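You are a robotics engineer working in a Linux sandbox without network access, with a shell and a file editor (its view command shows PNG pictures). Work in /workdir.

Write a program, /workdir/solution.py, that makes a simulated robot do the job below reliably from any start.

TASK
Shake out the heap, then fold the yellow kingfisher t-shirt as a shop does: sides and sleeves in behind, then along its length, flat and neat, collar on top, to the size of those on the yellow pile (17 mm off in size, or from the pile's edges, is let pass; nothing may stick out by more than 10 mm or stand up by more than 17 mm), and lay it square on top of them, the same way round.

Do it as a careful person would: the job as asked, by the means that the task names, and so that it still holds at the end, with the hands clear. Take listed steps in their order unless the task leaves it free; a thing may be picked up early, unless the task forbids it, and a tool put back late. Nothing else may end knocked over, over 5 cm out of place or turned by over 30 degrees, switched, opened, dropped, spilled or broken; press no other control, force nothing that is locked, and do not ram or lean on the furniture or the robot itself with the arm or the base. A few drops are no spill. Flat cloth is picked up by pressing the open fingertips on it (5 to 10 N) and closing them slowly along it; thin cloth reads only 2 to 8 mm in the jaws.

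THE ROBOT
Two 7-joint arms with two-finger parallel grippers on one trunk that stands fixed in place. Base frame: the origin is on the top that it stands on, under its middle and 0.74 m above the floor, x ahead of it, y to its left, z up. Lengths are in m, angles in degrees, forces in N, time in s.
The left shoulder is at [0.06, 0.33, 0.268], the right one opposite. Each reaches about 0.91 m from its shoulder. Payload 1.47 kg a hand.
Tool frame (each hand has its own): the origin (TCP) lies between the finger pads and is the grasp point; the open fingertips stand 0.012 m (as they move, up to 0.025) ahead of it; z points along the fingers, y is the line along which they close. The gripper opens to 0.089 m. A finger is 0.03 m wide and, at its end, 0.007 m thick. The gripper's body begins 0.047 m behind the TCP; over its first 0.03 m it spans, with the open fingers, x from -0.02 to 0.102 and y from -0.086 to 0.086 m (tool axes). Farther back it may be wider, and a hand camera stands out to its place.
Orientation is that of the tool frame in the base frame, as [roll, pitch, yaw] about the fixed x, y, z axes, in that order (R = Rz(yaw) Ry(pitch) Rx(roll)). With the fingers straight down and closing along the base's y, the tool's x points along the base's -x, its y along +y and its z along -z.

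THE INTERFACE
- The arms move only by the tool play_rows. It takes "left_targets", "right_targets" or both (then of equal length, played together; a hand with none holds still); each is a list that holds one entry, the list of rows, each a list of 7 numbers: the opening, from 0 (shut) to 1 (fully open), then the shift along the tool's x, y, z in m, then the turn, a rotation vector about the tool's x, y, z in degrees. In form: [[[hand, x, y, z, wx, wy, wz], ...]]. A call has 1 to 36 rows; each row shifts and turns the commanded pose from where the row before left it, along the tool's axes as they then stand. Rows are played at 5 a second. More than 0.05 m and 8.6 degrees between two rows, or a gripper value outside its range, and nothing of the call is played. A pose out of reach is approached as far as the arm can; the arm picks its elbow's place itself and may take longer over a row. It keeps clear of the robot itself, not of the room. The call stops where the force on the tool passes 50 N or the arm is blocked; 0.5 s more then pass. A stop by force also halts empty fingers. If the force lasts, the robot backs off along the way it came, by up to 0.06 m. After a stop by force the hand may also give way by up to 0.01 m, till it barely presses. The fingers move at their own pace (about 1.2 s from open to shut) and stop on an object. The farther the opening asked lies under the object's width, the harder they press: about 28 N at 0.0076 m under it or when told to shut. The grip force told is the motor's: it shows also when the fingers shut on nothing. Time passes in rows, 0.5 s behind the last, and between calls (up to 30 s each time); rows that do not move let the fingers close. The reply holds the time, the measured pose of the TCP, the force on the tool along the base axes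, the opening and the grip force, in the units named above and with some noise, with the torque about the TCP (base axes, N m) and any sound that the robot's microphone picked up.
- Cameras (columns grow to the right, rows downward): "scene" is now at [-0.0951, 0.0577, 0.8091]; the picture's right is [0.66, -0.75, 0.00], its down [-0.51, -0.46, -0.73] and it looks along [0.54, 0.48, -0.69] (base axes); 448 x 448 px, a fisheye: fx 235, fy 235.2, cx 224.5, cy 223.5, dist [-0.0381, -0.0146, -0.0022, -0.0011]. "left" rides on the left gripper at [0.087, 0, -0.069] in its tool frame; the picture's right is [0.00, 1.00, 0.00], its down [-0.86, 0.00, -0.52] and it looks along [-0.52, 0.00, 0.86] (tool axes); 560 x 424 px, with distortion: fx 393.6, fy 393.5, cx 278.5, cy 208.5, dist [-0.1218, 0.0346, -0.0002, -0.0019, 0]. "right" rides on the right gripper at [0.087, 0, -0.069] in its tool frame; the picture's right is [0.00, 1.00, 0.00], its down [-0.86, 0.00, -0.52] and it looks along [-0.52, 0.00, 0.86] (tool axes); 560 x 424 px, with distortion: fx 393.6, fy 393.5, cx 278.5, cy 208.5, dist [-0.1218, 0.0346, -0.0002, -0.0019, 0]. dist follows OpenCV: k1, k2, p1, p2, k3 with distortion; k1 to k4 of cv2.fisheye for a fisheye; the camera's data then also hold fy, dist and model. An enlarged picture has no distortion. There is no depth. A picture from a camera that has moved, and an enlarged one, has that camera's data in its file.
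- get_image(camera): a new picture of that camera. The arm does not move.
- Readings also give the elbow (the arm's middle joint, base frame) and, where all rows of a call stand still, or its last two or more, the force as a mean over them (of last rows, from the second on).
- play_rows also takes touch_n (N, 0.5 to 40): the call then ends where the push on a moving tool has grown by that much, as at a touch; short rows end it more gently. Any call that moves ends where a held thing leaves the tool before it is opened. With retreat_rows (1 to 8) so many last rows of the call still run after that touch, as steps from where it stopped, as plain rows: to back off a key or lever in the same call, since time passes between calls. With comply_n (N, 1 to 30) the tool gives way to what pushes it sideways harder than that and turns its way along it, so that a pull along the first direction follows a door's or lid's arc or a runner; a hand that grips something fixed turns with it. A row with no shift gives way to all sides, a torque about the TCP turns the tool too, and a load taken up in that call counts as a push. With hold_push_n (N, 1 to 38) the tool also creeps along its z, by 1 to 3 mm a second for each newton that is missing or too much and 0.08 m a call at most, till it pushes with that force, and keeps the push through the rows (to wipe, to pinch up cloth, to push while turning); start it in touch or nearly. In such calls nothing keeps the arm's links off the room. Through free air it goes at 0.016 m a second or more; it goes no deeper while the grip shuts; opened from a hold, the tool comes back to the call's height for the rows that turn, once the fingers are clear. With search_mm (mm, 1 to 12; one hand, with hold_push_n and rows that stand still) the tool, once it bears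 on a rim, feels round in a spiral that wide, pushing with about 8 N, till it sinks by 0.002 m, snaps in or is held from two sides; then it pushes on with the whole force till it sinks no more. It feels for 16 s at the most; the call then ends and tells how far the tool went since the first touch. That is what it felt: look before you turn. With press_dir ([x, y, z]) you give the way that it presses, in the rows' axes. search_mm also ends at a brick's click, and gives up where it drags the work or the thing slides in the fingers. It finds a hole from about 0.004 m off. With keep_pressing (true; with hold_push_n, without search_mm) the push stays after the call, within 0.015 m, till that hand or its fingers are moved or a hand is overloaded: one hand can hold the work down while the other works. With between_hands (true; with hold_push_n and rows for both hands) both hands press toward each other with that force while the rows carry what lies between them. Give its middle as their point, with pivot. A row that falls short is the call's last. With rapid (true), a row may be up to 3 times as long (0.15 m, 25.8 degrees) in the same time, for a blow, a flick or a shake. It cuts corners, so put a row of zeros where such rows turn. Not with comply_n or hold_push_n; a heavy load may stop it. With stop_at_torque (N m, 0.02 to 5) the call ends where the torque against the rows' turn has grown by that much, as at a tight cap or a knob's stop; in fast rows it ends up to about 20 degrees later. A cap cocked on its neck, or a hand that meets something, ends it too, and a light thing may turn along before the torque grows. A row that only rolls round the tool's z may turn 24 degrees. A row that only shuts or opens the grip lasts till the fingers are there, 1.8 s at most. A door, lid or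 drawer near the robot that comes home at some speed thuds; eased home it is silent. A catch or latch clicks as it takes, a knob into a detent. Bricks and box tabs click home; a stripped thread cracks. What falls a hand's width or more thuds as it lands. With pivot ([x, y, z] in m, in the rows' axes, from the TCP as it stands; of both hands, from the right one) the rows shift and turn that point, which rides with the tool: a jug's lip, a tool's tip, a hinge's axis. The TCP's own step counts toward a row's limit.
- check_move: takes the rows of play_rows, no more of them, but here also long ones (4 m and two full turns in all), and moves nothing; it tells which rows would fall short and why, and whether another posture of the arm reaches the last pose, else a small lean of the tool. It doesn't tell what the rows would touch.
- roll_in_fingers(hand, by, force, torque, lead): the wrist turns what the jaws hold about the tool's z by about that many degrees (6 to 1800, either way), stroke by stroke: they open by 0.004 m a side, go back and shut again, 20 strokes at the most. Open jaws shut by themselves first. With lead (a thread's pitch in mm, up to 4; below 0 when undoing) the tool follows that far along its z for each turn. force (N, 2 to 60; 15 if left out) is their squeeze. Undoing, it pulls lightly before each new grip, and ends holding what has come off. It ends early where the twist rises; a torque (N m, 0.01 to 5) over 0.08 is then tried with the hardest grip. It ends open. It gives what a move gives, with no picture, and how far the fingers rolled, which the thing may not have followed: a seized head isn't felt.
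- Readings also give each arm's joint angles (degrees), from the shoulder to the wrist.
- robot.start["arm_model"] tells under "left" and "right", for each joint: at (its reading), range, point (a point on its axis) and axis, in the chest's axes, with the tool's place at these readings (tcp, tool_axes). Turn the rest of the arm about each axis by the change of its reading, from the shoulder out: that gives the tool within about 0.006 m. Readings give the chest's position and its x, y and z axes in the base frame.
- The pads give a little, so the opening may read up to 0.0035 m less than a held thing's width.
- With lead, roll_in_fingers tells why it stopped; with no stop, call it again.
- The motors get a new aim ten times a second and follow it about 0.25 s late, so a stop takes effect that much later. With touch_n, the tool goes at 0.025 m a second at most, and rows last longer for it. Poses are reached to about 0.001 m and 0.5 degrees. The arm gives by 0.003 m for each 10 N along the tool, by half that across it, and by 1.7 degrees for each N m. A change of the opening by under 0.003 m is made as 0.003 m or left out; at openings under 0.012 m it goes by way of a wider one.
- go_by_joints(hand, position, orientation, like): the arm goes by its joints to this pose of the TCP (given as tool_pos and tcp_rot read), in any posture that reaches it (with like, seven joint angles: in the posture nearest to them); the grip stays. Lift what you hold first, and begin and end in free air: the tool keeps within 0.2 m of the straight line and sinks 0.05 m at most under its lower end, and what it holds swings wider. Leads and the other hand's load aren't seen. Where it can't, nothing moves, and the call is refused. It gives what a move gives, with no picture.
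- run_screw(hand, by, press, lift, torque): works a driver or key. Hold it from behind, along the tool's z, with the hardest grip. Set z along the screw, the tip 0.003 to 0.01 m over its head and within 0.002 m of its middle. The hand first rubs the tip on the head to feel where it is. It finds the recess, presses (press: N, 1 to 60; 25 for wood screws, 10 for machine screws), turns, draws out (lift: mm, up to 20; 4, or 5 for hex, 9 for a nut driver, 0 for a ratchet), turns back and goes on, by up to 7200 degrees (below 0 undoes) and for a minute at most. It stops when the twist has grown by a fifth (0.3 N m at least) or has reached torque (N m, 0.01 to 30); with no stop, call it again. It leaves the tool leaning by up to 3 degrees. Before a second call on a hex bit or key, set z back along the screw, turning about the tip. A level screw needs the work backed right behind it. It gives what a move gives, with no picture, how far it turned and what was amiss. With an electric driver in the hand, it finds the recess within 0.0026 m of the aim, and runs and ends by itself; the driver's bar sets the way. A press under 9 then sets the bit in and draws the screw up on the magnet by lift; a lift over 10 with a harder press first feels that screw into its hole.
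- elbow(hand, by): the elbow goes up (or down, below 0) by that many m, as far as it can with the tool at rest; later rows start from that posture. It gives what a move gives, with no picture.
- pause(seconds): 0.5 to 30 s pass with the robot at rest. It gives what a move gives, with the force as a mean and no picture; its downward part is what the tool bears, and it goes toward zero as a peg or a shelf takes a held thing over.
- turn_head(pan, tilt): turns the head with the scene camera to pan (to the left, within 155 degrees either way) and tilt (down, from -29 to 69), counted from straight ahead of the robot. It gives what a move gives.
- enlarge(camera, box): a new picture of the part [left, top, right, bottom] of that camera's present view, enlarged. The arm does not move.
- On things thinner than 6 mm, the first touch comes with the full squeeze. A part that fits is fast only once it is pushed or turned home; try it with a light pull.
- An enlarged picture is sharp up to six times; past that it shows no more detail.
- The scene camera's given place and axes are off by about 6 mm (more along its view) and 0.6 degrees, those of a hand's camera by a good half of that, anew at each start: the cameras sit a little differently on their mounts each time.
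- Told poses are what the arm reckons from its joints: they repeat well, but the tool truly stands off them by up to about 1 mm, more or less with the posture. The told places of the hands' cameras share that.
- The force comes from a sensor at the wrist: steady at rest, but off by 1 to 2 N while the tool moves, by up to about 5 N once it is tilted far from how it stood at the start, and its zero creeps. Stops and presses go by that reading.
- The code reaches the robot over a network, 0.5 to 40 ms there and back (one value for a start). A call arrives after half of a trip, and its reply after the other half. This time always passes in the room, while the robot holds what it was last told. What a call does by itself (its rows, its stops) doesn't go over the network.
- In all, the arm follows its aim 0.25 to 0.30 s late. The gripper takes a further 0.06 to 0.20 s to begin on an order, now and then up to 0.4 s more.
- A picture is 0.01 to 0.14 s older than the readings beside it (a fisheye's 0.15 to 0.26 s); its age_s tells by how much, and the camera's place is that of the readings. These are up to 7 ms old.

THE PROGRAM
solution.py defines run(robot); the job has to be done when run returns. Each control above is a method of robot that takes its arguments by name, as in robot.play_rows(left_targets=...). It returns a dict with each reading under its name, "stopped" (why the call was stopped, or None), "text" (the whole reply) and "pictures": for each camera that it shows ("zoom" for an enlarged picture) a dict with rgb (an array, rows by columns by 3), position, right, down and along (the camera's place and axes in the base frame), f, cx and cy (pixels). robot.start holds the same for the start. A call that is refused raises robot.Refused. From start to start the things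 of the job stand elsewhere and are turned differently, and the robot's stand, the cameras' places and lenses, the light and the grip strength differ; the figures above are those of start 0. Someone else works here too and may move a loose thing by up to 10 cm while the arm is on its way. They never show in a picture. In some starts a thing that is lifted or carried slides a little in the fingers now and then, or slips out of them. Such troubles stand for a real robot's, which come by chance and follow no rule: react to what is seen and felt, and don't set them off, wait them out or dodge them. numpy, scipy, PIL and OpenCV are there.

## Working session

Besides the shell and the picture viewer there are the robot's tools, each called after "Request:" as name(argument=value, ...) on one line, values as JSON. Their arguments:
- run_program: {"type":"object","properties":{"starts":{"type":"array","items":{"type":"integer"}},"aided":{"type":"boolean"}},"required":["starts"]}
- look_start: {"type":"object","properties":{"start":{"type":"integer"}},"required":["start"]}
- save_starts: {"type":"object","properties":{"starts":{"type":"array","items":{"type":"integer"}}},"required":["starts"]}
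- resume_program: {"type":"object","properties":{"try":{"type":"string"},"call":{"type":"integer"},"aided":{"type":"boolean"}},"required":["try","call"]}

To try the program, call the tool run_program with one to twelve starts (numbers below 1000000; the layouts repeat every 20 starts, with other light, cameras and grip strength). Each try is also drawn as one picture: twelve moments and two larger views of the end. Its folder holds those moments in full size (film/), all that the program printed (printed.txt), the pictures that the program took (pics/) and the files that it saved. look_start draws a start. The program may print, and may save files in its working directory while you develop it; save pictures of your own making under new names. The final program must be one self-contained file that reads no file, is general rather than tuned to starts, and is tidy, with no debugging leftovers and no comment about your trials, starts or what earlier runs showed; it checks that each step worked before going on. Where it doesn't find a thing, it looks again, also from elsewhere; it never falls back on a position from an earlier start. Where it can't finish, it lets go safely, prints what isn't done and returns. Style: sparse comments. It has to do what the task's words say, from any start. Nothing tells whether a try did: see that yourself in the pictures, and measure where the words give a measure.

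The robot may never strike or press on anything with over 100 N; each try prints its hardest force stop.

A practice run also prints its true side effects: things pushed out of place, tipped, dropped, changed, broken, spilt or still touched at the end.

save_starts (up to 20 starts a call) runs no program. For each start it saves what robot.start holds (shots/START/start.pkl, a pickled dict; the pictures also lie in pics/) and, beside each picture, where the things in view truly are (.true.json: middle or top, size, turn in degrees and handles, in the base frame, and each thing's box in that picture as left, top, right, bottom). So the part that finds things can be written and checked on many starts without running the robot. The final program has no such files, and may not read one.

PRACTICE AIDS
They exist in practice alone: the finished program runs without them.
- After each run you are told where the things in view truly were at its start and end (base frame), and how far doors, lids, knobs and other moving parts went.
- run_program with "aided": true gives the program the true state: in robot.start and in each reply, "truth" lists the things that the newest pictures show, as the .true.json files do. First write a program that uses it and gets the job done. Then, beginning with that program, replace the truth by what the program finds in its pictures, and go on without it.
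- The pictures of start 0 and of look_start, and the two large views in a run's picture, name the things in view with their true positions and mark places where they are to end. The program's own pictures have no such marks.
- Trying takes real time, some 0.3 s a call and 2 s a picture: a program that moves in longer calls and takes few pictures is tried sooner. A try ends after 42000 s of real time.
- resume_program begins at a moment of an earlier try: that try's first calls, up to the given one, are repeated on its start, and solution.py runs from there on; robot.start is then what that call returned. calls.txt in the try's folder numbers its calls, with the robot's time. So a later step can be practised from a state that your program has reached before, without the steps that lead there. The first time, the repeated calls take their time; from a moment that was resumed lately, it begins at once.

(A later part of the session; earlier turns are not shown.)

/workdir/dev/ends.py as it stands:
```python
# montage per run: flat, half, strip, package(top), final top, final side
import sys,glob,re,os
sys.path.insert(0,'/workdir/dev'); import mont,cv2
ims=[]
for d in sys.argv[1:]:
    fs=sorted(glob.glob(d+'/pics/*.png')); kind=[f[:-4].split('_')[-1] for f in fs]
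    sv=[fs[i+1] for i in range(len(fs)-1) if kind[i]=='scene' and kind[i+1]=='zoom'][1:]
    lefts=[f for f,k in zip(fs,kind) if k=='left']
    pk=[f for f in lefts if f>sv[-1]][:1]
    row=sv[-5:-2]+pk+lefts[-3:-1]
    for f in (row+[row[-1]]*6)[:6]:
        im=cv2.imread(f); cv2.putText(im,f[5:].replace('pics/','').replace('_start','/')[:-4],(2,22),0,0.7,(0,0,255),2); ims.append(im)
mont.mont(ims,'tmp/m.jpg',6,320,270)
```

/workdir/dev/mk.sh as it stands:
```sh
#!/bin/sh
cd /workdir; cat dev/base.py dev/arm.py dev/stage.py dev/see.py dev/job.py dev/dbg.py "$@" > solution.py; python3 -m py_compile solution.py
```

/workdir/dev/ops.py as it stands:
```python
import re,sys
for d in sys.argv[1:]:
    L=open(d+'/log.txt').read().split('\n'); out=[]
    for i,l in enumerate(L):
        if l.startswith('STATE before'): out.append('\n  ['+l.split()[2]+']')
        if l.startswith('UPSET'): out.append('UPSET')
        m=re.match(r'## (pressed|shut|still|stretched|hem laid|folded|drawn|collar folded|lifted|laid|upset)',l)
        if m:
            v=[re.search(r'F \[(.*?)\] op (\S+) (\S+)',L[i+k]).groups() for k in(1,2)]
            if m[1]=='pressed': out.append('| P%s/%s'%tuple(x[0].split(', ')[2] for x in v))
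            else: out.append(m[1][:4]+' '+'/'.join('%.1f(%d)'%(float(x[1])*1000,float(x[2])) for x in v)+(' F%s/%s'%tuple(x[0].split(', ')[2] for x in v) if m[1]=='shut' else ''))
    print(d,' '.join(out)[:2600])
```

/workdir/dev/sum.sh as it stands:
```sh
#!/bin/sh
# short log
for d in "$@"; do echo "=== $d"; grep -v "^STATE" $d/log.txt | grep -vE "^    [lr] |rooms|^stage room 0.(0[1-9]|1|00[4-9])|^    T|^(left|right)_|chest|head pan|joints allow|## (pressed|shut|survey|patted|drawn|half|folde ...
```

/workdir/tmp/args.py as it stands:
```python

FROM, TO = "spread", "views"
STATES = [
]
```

```bash
cd /workdir && dev/sum.sh runs/040_start303 runs/040_start304 | grep -v "^shy\|^clearance\|^past base"; for s in 303 304 302 308; do echo == $s; grep -E -A3 "## (drawn|collar folded)" runs/040_start$s/log.txt | grep -E "##|  T " | cut -c1-200; grep -E "^hem now|^before crease" runs/040_start$s/log.txt | cut -c1-100; done; python3 dev/ends.py runs/040_start303 runs/040_start304
```

```text
=== runs/040_start303
pile [0.3402 0.417 ] 14.2 [0.2207 0.1803 0.047 ]
## stretched 0.240 t=62.5 
cuff print share 0.0
## cuffs laid t=70.3 
flat? [ 0.1779 -0.0307] 1.3 0.3886 0.2637 0.0485
hem misfit 0.05
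print share 0.014697170871208252
## hem laid t=98.1 
flat? [ 0.1011 -0.0039] -1.6 0.3147 0.4444 0.0105
side -1 [ 0.1015 -0.0039] -1.5 0.3146 0.4483 line [ 0.129  -0.0953] [ 0.4689 -0.1045]
   cuff [ 0.3342 -0.2442] hem [ 0.0292 -0.1439]
side 1 [0.101  0.0281] -1.3 0.2492 0.4478 line [0.1323 0.0853] [0.4723 0.082 ]
   cuff [0.3331 0.2147] hem [0.0233 0.1028]
strip [ 0.0996 -0.0067] -0.5 0.1842 0.448 [(0.02, (0.0862), (-0.0902)), (0.1, (0.0916), (-0.0916)), (0.2, (0.0925), (-0.0945)), (0.3, (0.0921), (-0.0908)), (0.35, (0.0882), (-0.0907)), (0.4, (0.0853), (-0.0877))]
lines {'left': (0.0357), 'right': (0.0383)}
pile [0.3403 0.4166] 14.3 [0.2201 0.1793 0.049 ]
package [0.3446 0.0052] -1.5 0.1878 0.228
REPORT pile [0.34, 0.417, 0.043] 104.0 corners [[109.0, -88.0], [109.0, 86.0], [-85.0, 85.0], [-79.0, -86.0]] neck [-106.   -1.] own [[-60.0, -13.0], [-79.0, 30.0], [47.0, -25.0], [28.0, 46.0]] top 0.098 centre [20. -2.] 0.067
REPORT pile [0.34, 0.417, 0.043] 104.0 corners [[115.0, -89.0], [111.0, 87.0], [-85.0, 84.0], [-81.0, -88.0]] neck [-104.   -3.] own [[-61.0, -14.0], [-76.0, 29.0], [47.0, -25.0], [28.0, 48.0]] top 0.085 centre [22. -2.] 0.064
over [0.0066 0.0072 0.0027 0.0108] 0.03476135340280458
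FAULTS []
=== runs/040_start304
pile [0.3382 0.3976] -5.5 [0.2209 0.1803 0.049 ]
## stretched 0.255 t=62.1 
cuff print share 0.01592245647474489
## cuffs laid t=69.8 
flat? [ 0.3498 -0.1278] 52.0 0.3396 0.2732 0.1132
hem misfit 0.16
print share 0.0
## hem laid t=100.1 
SHORT 0.013 []
flat? [ 0.1841 -0.0281] 2.6 0.3367 0.3352 0.0402
hem misfit 0.07
stage room 0.000 
print share 0.00990411754516461
## hem laid t=134.7 
flat? [ 0.0983 -0.0157] -7.1 0.3133 0.448 0.0091
side -1 [ 0.0983 -0.0158] -7.1 0.3134 0.4502 line [ 0.1169 -0.1094] [ 0.4543 -0.1514]
   cuff [ 0.3445 -0.2365] hem [ 0.028  -0.1449]
side 1 [0.1023 0.0166] -8.5 0.2537 0.4481 line [0.1404 0.0687] [0.4773 0.0224]
   cuff [0.3248 0.2191] hem [0.0216 0.1047]
strip [ 0.0974 -0.0222] -6.9 0.1878 0.4476 [(0.02, (0.093), (-0.0843)), (0.1, (0.0939), (-0.0929)), (0.2, (0.0939), (-0.0951)), (0.3, (0.0941), (-0.0902)), (0.35, (0.0935), (-0.0946)), (0.4, (0.09), (-0.093))]
lines {'left': (0.0346), 'right': (0.0468)}
## still closing t=253.0 
## still closing t=254.2 
pile [0.3382 0.3974] -5.9 [0.2205 0.1807 0.049 ]
package [ 0.3413 -0.0403] -10.1 0.1926 0.2291
## still closing t=314.2 
## still closing t=315.4 
REPORT pile [0.339, 0.399, 0.043] 84.0 corners [[101.0, -78.0], [96.0, 116.0], [-89.0, 87.0], [-74.0, -82.0]] neck [-103.    4.] own [[121.0, 58.0], [-73.0, 24.0], [25.0, -18.0], [47.0, -2.0]] top 0.106 centre [30. 13.] 0.071
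REPORT pile [0.34, 0.399, 0.043] 84.0 corners [[104.0, -77.0], [98.0, 116.0], [-90.0, 88.0], [-70.0, -86.0]] neck [-101.    3.] own [[120.0, 59.0], [-73.0, 25.0], [24.0, -26.0], [47.0, 1.0]] top 0.092 centre [30. 13.] 0.067
over [0.0126 0.0289 0.0011 0.0183] 0.028392663534513914
FAULTS ["the shirt is not square with the pile's edges"]
== 303
## drawn t=212.8 real=955 
    T [[0.272, -0.005, 0.014], [0.264, 0.036, 0.015], [0.57, -0.06, 0.018], [0.587, 0.054, 0.007]] neck [0.662, -0.012, 0.045] open 0.5 top 0.052
## collar folded t=217.1 real=1001 
    T [[0.27, -0.006, 0.006], [0.261, 0.038, 0.013], [0.385, -0.027, 0.013], [0.336, 0.057, 0.03]] neck [0.243, 0.01, 0.025] open 0.26 top 0.054
hem now [0.24558921 0.00869803] -3.1013273645833075 -0.0013791256512413576
before crease [0.22819353 0.00845177] -1.6960055280490527 0.2287357594097065
== 304
## drawn t=256.9 real=1192 
    T [[0.272, -0.045, 0.013], [0.268, -0.013, 0.013], [0.58, -0.13, 0.015], [0.591, -0.041, 0.013]] neck [0.659, -0.083, 0.047] open 0.5 top 0.054
## collar folded t=261.0 real=1241 
    T [[0.267, -0.047, 0.004], [0.268, -0.01, 0.014], [0.376, -0.069, 0.01], [0.341, 0.008, 0.019]] neck [0.252, -0.019, 0.029] open 0.26 top 0.051
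hem now [ 0.24710084 -0.0249079 ] -10.47903258364911 0.0016498832766769043
before crease [ 0.22760858 -0.0176904 ] -11.781286861747093 0.23011535959389962
== 302
## drawn t=223.5 real=980 
    T [[0.27, -0.056, 0.026], [0.253, -0.006, 0.015], [0.562, -0.116, 0.031], [0.543, -0.062, 0.01]] neck [0.656, -0.056, 0.041] open 0.5 top 0.053
## collar folded t=227.7 real=1030 
    T [[0.269, -0.053, 0.015], [0.252, -0.006, 0.009], [0.361, -0.083, 0.013], [0.35, -0.048, 0.016]] neck [0.24, -0.023, 0.024] open 0.26 top 0.041
## drawn t=1072.6 real=5378 
    T [[0.25, -0.044, 0.01], [0.249, 0.001, 0.018], [0.589, -0.094, 0.023], [0.588, 0.02, 0.011]] neck [0.656, -0.024, 0.043] open 0.48 top 0.05
## collar folded t=1077.0 real=5424 
    T [[0.247, -0.045, 0.009], [0.249, 0.001, 0.015], [0.317, -0.085, 0.011], [0.319, 0.03, 0.016]] neck [0.25, -0.012, 0.023] open 0.24 top 0.041
hem now [ 0.24215785 -0.03716622] -5.538390488504543 0.002030144295149177
before crease [ 0.21854052 -0.03777423] -3.724613296331354 0.2292132964082489
hem now [ 0.24680832 -0.02250312] -1.9449775244557461 0.0035998187569105233
before crease [ 0.23526406 -0.02141881] -2.238113716517449 0.2143927676558559
== 308
```

View /workdir/tmp/m.jpg

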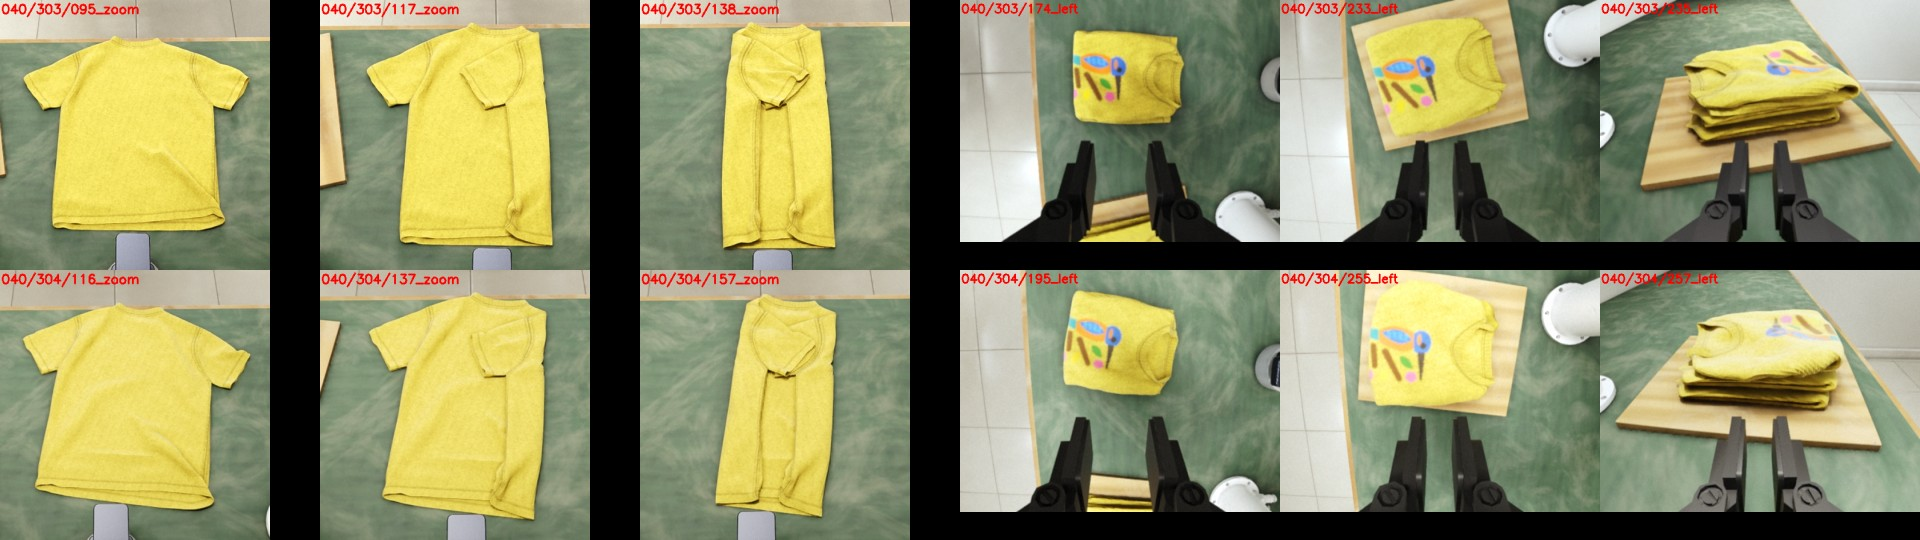

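```bash
cd /workdir && ls runs/040_start302/pics | grep -E "^(1[6-9]|20|6[5-9]|7).*png" | tr '\n' ' '; echo; ls runs/040_start304/pics | grep -E "^(19|2[0-2]).*png" | tr '\n' ' '; echo; ls runs/040_start303/pics | grep -E "^(17|18|19).*png" | tr '\n' ' '; echo;  ls runs/040_start308/pics | grep -E "^0[6-9].*png" | tr '\n' ' '; python3 dev/ops.py runs/040_start{302,303,304} | grep "stack\|runs\|\[up"; for s in 302 304; do grep -A40 "^package" runs/040_start$s/log.txt | grep -E "^package|## |^    [lrT] " | cut -c1-190 | head -50; done
```

```text
161_scene.png 162_zoom.png 170_left.png 172_left.png 174_scene.png 175_zoom.png 177_left.png 183_zoom.png 185_left.png 186_right.png 190_left.png 191_right.png 193_zoom.png 194_scene.png 200_scene.png 201_zoom.png 202_scene.png 203_zoom.png 205_left.png 650_left.png 651_right.png 656_zoom.png 658_left.png 659_right.png 664_scene.png 665_zoom.png 672_left.png 674_left.png 676_scene.png 677_zoom.png 679_left.png 684_zoom.png 686_left.png 687_right.png 689_left.png 690_right.png 692_zoom.png 693_scene.png 
190_left.png 192_scene.png 193_zoom.png 195_left.png 200_zoom.png 202_left.png 203_right.png 208_left.png 209_right.png 211_zoom.png 213_zoom.png 215_left.png 216_right.png 222_left.png 224_left.png 
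171_scene.png 172_zoom.png 174_left.png 180_zoom.png 182_left.png 183_right.png 185_left.png 186_right.png 188_zoom.png 190_zoom.png 193_left.png 194_right.png 199_left.png 
061_scene.png 062_zoom.png 067_zoom.png 069_left.png 070_right.png 075_zoom.png 083_scene.png 084_zoom.png 089_zoom.png 091_scene.png 097_scene.png 098_zoom.png runs/040_start302 
  [up] | P3.2/3.6 stil 4.5(5)/2.5(22) stil 4.5(6)/2.5(22) shut 3.9(5)/2.5(22) F4.6/10.1 draw 3.1(3)/2.5(22) coll 3.1(3)/2.5(22) 
  [stack] | P3.0/1.6 stil 3.9(21)/4.8(6) stil 3.9(21)/4.8(6) shut 3.9(21)/4.5(5) F11.8/7.6 lift 3.6(21)/3.6(2) UPSET upse 3.6(21)/3.6(2) 
  [up] | P3.3/7.5 stil 4.8(6)/3.6(6) stil 4.8(6)/3.6(6) shut 4.5(6)/3.6(6) F5.0/7.9 draw 3.1(3)/3.1(5) coll 3.1(3)/3.1(5) 
  [stack] | P3.1/3.6 shut 4.5(21)/3.1(21) F11.9/16.8 lift 3.9(22)/2.8(22) UPSET upse 3.9(22)/2.8(22)
runs/040_start303 
  [up] | P2.1/3.4 shut 3.1(7)/2.3(7) F8.6/9.7 draw 2.7(7)/2.3(7) coll 2.7(7)/2.3(7) 
  [stack] | P2.5/2.4 shut 3.9(21)/3.5(21) F12.9/12.7 lift 3.1(21)/3.1(22) laid 3.1(22)/3.1(21) 
runs/040_start304 
  [up] | P1.3/4.1 stil 3.6(5)/2.5(5) stil 3.6(5)/2.5(6) shut 3.6(6)/2.5(5) F5.6/9.5 draw 3.1(4)/2.5(6) coll 3.1(5)/2.5(6) 
  [stack] | P2.9/1.5 stil 3.6(22)/3.9(8) stil 3.1(27)/3.9(8) shut 3.1(27)/3.6(8) F15.0/10.2 lift 3.1(27)/2.8(5) laid 3.1(27)/2.8(6) 
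package [ 0.3304 -0.0462] -5.0 0.1881 0.229
## pressed t=280.6 real=1194 
    l [0.2399, 0.0366, 0.0283] [247.0, 7.0, -3.0] F [0.2, 0.1, 3.0] op 0.0465 0.6 elb 0.088 
    r [0.2268, -0.1119, 0.0278] [103.0, 8.0, 2.0] F [0.5, 0.0, 1.6] op 0.0468 0.5 elb 0.04 
    T [[0.271, -0.051, 0.01], [0.253, -0.005, 0.011], [0.361, -0.083, 0.012], [0.352, -0.048, 0.016]] neck [0.219, -0.022, 0.011] open 0.28 top 0.036
## still closing t=283.1 real=1238 
    l [0.2586, 0.0271, 0.0303] [247.0, 11.0, -5.0] F [-1.6, 0.4, 11.5] op 0.0039 21.6 elb 0.0929 
    r [0.2476, -0.1057, 0.0283] [103.0, 12.0, 3.0] F [-3.4, -1.3, 16.0] op 0.0048 6.3 elb 0.0459 
    T [[0.272, -0.05, 0.01], [0.251, -0.007, 0.007], [0.36, -0.083, 0.012], [0.351, -0.048, 0.016]] neck [0.231, -0.029, 0.022] open 0.26 top 0.037
## still closing t=284.3 real=1262 
    l [0.2587, 0.027, 0.0303] [247.0, 11.0, -5.0] F [-1.5, 0.6, 11.9] op 0.0039 21.5 elb 0.0929 
    r [0.2478, -0.1058, 0.0285] [103.0, 12.0, 3.0] F [-2.9, 0.0, 12.8] op 0.0048 6.0 elb 0.046 
    T [[0.272, -0.05, 0.01], [0.251, -0.007, 0.007], [0.36, -0.083, 0.012], [0.351, -0.048, 0.015]] neck [0.231, -0.029, 0.022] open 0.26 top 0.037
## shut t=285.4 real=1285 
    l [0.2587, 0.027, 0.0303] [247.0, 11.0, -5.0] F [-1.8, 0.6, 11.8] op 0.0039 21.8 elb 0.0929 [72.9, 2.0, -18.2, 158.2, -32.0, 10.7, 152.8]
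    r [0.2475, -0.1065, 0.029] [103.0, 12.0, 3.0] F [-1.4, 1.1, 7.6] op 0.0045 5.3 elb 0.046 [26.2, -10.2, 24.8, 172.0, -21.0, 8.2, 148.6]
    T [[0.272, -0.05, 0.01], [0.251, -0.007, 0.007], [0.36, -0.083, 0.012], [0.351, -0.048, 0.015]] neck [0.231, -0.029, 0.022] open 0.26 top 0.037
## lifted t=288.8 real=1331 
    l [0.449, 0.0186, 0.2996] [264.0, 3.0, -19.0] F [-0.1, 0.3, 0.4] op 0.0036 21.9 elb 0.097 
    r [0.4361, -0.1306, 0.2994] [86.0, 6.0, 17.0] F [0.8, 0.6, 0.3] op 0.0036 2.8 elb 0.0291 
    T [[0.288, -0.046, 0.011], [0.26, 0.001, 0.014], [0.4, -0.054, 0.129], [0.406, -0.079, 0.143]] neck [0.437, -0.042, 0.296] open 0.25 top 0.309
## upset t=288.8 real=1331 
    l [0.449, 0.0186, 0.2996] [264.0, 3.0, -19.0] F [-0.1, 0.3, 0.4] op 0.0036 21.9 elb 0.097 [84.1, -10.0, -47.6, 117.1, 6.7, 56.1, 117.2]
    r [0.4361, -0.1306, 0.2994] [86.0, 6.0, 17.0] F [0.8, 0.6, 0.3] op 0.0036 2.8 elb 0.0291 [45.9, -21.9, -21.2, 130.0, 6.1, 57.4, 116.7]
    T [[0.288, -0.046, 0.011], [0.26, 0.001, 0.014], [0.4, -0.054, 0.129], [0.406, -0.079, 0.143]] neck [0.437, -0.042, 0.296] open 0.25 top 0.309
## survey t=303.1 real=1407 
    l [0.3999, 0.4705, 0.2998] [180.0, 0.0, -0.0] F [0.1, 0.1, 0.1] op 0.0316 0.1 elb 0.0041 
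    r [0.4004, -0.47, 0.3006] [180.0, 0.0, -0.0] F [0.1, 0.9, 0.2] op 0.0316 0.1 elb 0.0049 
    T [[0.291, -0.047, 0.009], [0.265, 0.004, 0.011], [0.401, -0.04, 0.005], [0.382, -0.111, 0.016]] neck [0.225, -0.025, 0.003] open 0.31 top 0.045
## survey t=303.1 real=1409 
    l [0.3999, 0.4705, 0.2998] [180.0, 0.0, -0.0] F [0.1, 0.1, 0.1] op 0.0316 0.1 elb 0.0041 
    r [0.4004, -0.47, 0.3006] [180.0, 0.0, -0.0] F [0.1, 0.9, 0.2] op 0.0316 0.1 elb 0.0049 
    T [[0.291, -0.047, 0.009], [0.265, 0.004, 0.011], [0.401, -0.04, 0.005], [0.382, -0.111, 0.016]] neck [0.225, -0.025, 0.003] open 0.31 top 0.045
package [ 0.3363 -0.0254] -1.7 0.1793 0.2257
## pressed t=1127.7 real=5550 
    l [0.2424, 0.0523, 0.0285] [250.0, 8.0, -3.0] F [0.2, 0.5, 3.1] op 0.0459 0.6 elb 0.0869 
    r [0.2393, -0.0976, 0.0282] [106.0, 8.0, 2.0] F [0.0, 0.4, 3.6] op 0.0465 0.2 elb 0.054 
    T [[0.248, -0.046, 0.008], [0.25, 0.001, 0.015], [0.317, -0.085, 0.011], [0.321, 0.029, 0.016]] neck [0.228, -0.014, 0.007] open 0.26 top 0.031
## shut t=1130.1 real=5592 
    l [0.2624, 0.0424, 0.0307] [250.0, 11.0, -4.0] F [-1.3, 0.2, 11.9] op 0.0045 21.7 elb 0.0928 [69.4, 0.4, -17.1, 159.8, -35.5, 11.0, 157.0]
    r [0.2603, -0.0894, 0.0295] [106.0, 12.0, 3.0] F [-3.6, -0.9, 16.8] op 0.0031 21.7 elb 0.0649 [23.4, -6.2, 25.2, 168.0, -29.7, 7.8, 151.2]
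    T [[0.251, -0.045, 0.007], [0.252, 0.001, 0.014], [0.317, -0.084, 0.012], [0.319, 0.029, 0.013]] neck [0.236, -0.013, 0.012] open 0.24 top 0.032
## lifted t=1133.6 real=5643 
    l [0.4483, 0.047, 0.2978] [267.0, 5.0, -18.0] F [0.3, 0.7, 0.0] op 0.0039 22.3 elb 0.093 
    r [0.4449, -0.1028, 0.2977] [89.0, 6.0, 18.0] F [0.2, 0.0, 1.3] op 0.0028 22.1 elb 0.044 
    T [[0.27, -0.042, 0.008], [0.266, 0.002, 0.017], [0.408, -0.05, 0.164], [0.405, -0.049, 0.135]] neck [0.442, -0.017, 0.296] open 0.24 top 0.301
## upset t=1133.6 real=5644 
    l [0.4483, 0.047, 0.2978] [267.0, 5.0, -18.0] F [0.3, 0.7, 0.0] op 0.0039 22.3 elb 0.093 [83.3, -15.7, -47.9, 121.2, 0.8, 55.0, 122.2]
    r [0.4449, -0.1028, 0.2977] [89.0, 6.0, 18.0] F [0.2, 0.0, 1.3] op 0.0028 22.1 elb 0.044 [44.7, -17.1, -18.1, 126.7, 9.8, 56.7, 112.9]
    T [[0.27, -0.042, 0.008], [0.266, 0.002, 0.017], [0.408, -0.05, 0.164], [0.405, -0.049, 0.135]] neck [0.442, -0.017, 0.296] open 0.24 top 0.301
package [ 0.3413 -0.0403] -10.1 0.1926 0.2291
## pressed t=311.9 real=1372 
    l [0.2592, 0.0508, 0.0277] [242.0, 7.0, -4.0] F [-0.6, 0.4, 2.9] op 0.0456 0.2 elb 0.092 
    r [0.2323, -0.0978, 0.0277] [278.0, 8.0, 1.0] F [0.3, 0.0, 1.5] op 0.0459 0.2 elb 0.025 
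    T [[0.265, -0.047, 0.004], [0.269, -0.009, 0.015], [0.377, -0.069, 0.008], [0.345, 0.007, 0.019]] neck [0.235, -0.017, 0.002] open 0.28 top 0.034
## still closing t=314.2 real=1410 
    l [0.2783, 0.0431, 0.0293] [242.0, 11.0, -6.0] F [-0.4, 10.5, 14.9] op 0.0036 22.3 elb 0.0881 
    r [0.2522, -0.0941, 0.0276] [278.0, 12.0, 2.0] F [-8.7, -11.9, 25.3] op 0.0039 8.7 elb 0.032 
    T [[0.267, -0.046, 0.004], [0.27, -0.008, 0.015], [0.375, -0.069, 0.008], [0.345, 0.007, 0.018]] neck [0.251, -0.017, 0.022] open 0.26 top 0.034
## still closing t=315.4 real=1431 
    l [0.2784, 0.043, 0.0293] [242.0, 11.0, -6.0] F [0.1, 9.0, 13.7] op 0.0031 27.5 elb 0.0881 
    r [0.2522, -0.0941, 0.0277] [278.0, 12.0, 2.0] F [-7.3, -10.3, 20.0] op 0.0039 8.8 elb 0.031 
    T [[0.267, -0.046, 0.004], [0.27, -0.008, 0.015], [0.375, -0.069, 0.008], [0.345, 0.007, 0.018]] neck [0.252, -0.017, 0.022] open 0.26 top 0.034
## shut t=316.5 real=1450 
    l [0.2785, 0.0428, 0.0294] [242.0, 11.0, -6.0] F [-0.1, 8.3, 15.0] op 0.0031 27.9 elb 0.087 [108.8, 2.8, -56.5, 161.0, -13.8, 5.5, 127.7]
    r [0.2521, -0.0946, 0.0281] [278.0, 12.0, 2.0] F [-3.5, -5.6, 10.2] op 0.0036 8.5 elb 0.0301 [3.8, -11.2, 54.7, 170.6, -0.4, 6.8, -39.1]
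    T [[0.267, -0.046, 0.004], [0.27, -0.009, 0.015], [0.375, -0.069, 0.008], [0.345, 0.007, 0.018]] neck [0.253, -0.017, 0.023] open 0.26 top 0.034
## lifted t=319.9 real=1494 
    l [0.4656, 0.0133, 0.3013] [259.0, 2.0, -19.0] F [-0.5, -0.1, -0.5] op 0.0031 27.7 elb 0.1799 
    r [0.4383, -0.1369, 0.3017] [261.0, 8.0, 17.0] F [0.2, 0.4, 0.2] op 0.0028 5.6 elb 0.0051 
    T [[0.435, 0.082, 0.055], [0.448, -0.039, 0.263], [0.417, -0.059, 0.147], [0.474, -0.039, 0.161]] neck [0.451, -0.057, 0.299] open 0.13 top 0.307
## laid t=328.1 real=1594 
    l [0.282, 0.4677, 0.0891] [246.0, -18.0, 8.0] F [-0.7, -0.9, 8.5] op 0.0031 27.9 elb -0.0309 [57.7, -61.5, -74.8, 151.6, -61.5, 92.1, 94.8]
    r [0.2538, 0.3365, 0.0887] [282.0, 12.0, 3.0] F [0.4, 0.4, 1.0] op 0.0028 6.1 elb 0.178 [57.4, 54.7, 33.4, 66.6, -42.5, 64.9, -6.0]
    T [[0.466, 0.444, 0.041], [0.268, 0.43, 0.058], [0.361, 0.378, 0.066], [0.384, 0.391, 0.087]] neck [0.243, 0.413, 0.075] open 0.27 top 0.106
## released t=330.2 real=1624 
    l [0.2494, 0.4819, 0.1666] [246.0, -18.0, 8.0] F [-0.2, -0.3, 0.3] op 0.0305 0.1 elb -0.083 [46.8, -65.9, -57.5, 150.1, -51.4, 103.7, 87.8]
    r [0.2206, 0.3297, 0.1672] [282.0, -0.0, 3.0] F [0.3, 0.2, 0.4] op 0.0305 0.0 elb 0.182 [53.8, 50.8, 40.8, 62.1, -31.1, 74.5, -11.8]
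    T [[0.465, 0.444, 0.041], [0.269, 0.43, 0.059], [0.362, 0.378, 0.066], [0.386, 0.392, 0.087]] neck [0.237, 0.414, 0.055] open 0.29 top 0.106
## end t=346.1 real=1638 
    l [0.338, 0.1469, 0.1105] [270.0, 0.0, 85.0] F [-0.3, -0.1, 0.2] op 0.0305 0.1 elb 0.121 
    r [0.4002, -0.4694, 0.3006] [180.0, 0.0, -0.0] F [-0.1, 0.3, 0.1] op 0.03 0.1 elb 0.0051 
    T [[0.465, 0.444, 0.041], [0.269, 0.43, 0.059], [0.362, 0.378, 0.066], [0.386, 0.392, 0.087]] neck [0.237, 0.414, 0.055] open 0.29 top 0.106
```

```bash
cd /workdir && wc -l dev/*.py && cat dev/go.sh
```

```text
    71 dev/arm.py
   300 dev/base.py
   134 dev/cloth.py
    28 dev/dbg.py
    17 dev/e1.py
    10 dev/e10.py
    15 dev/e11.py
    11 dev/e12.py
    12 dev/e13.py
     7 dev/e14.py
    37 dev/e15.py
    27 dev/e16.py
    81 dev/e17.py
    90 dev/e18.py
    20 dev/e19.py
    47 dev/e2.py
    23 dev/e3.py
    14 dev/e4.py
    66 dev/e5.py
    38 dev/e6.py
    23 dev/e7.py
    27 dev/e8.py
    20 dev/e9.py
    11 dev/edit.py
    13 dev/ends.py
    25 dev/fake.py
   512 dev/job.py
    22 dev/kin.py
    46 dev/main.py
    37 dev/mock.py
    15 dev/mont.py
    12 dev/ops.py
   282 dev/see.py
    27 dev/stage.py
    22 dev/tools.py
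  2142 total
#!/bin/sh
# usage: go.sh FROM TO [rundirs]   (states taken from the rundirs' logs, lines 'before FROM', chosen by clock)
cd /workdir
A=$1; B=$2; shift; shift
printf '\nFROM, TO = "%s", "%s"\nSTATES = [\n' "$A" "$B" > tmp/args.py
for d in "$@"; do grep -E "^STATE before $A" $d/log.txt | sed -E 's/^.*clock ([0-9.]+) (.*)$/(\1, \2),/' >> tmp/args.py; done
echo "]" >> tmp/args.py
dev/mk.sh dev/main.py tmp/args.py
```

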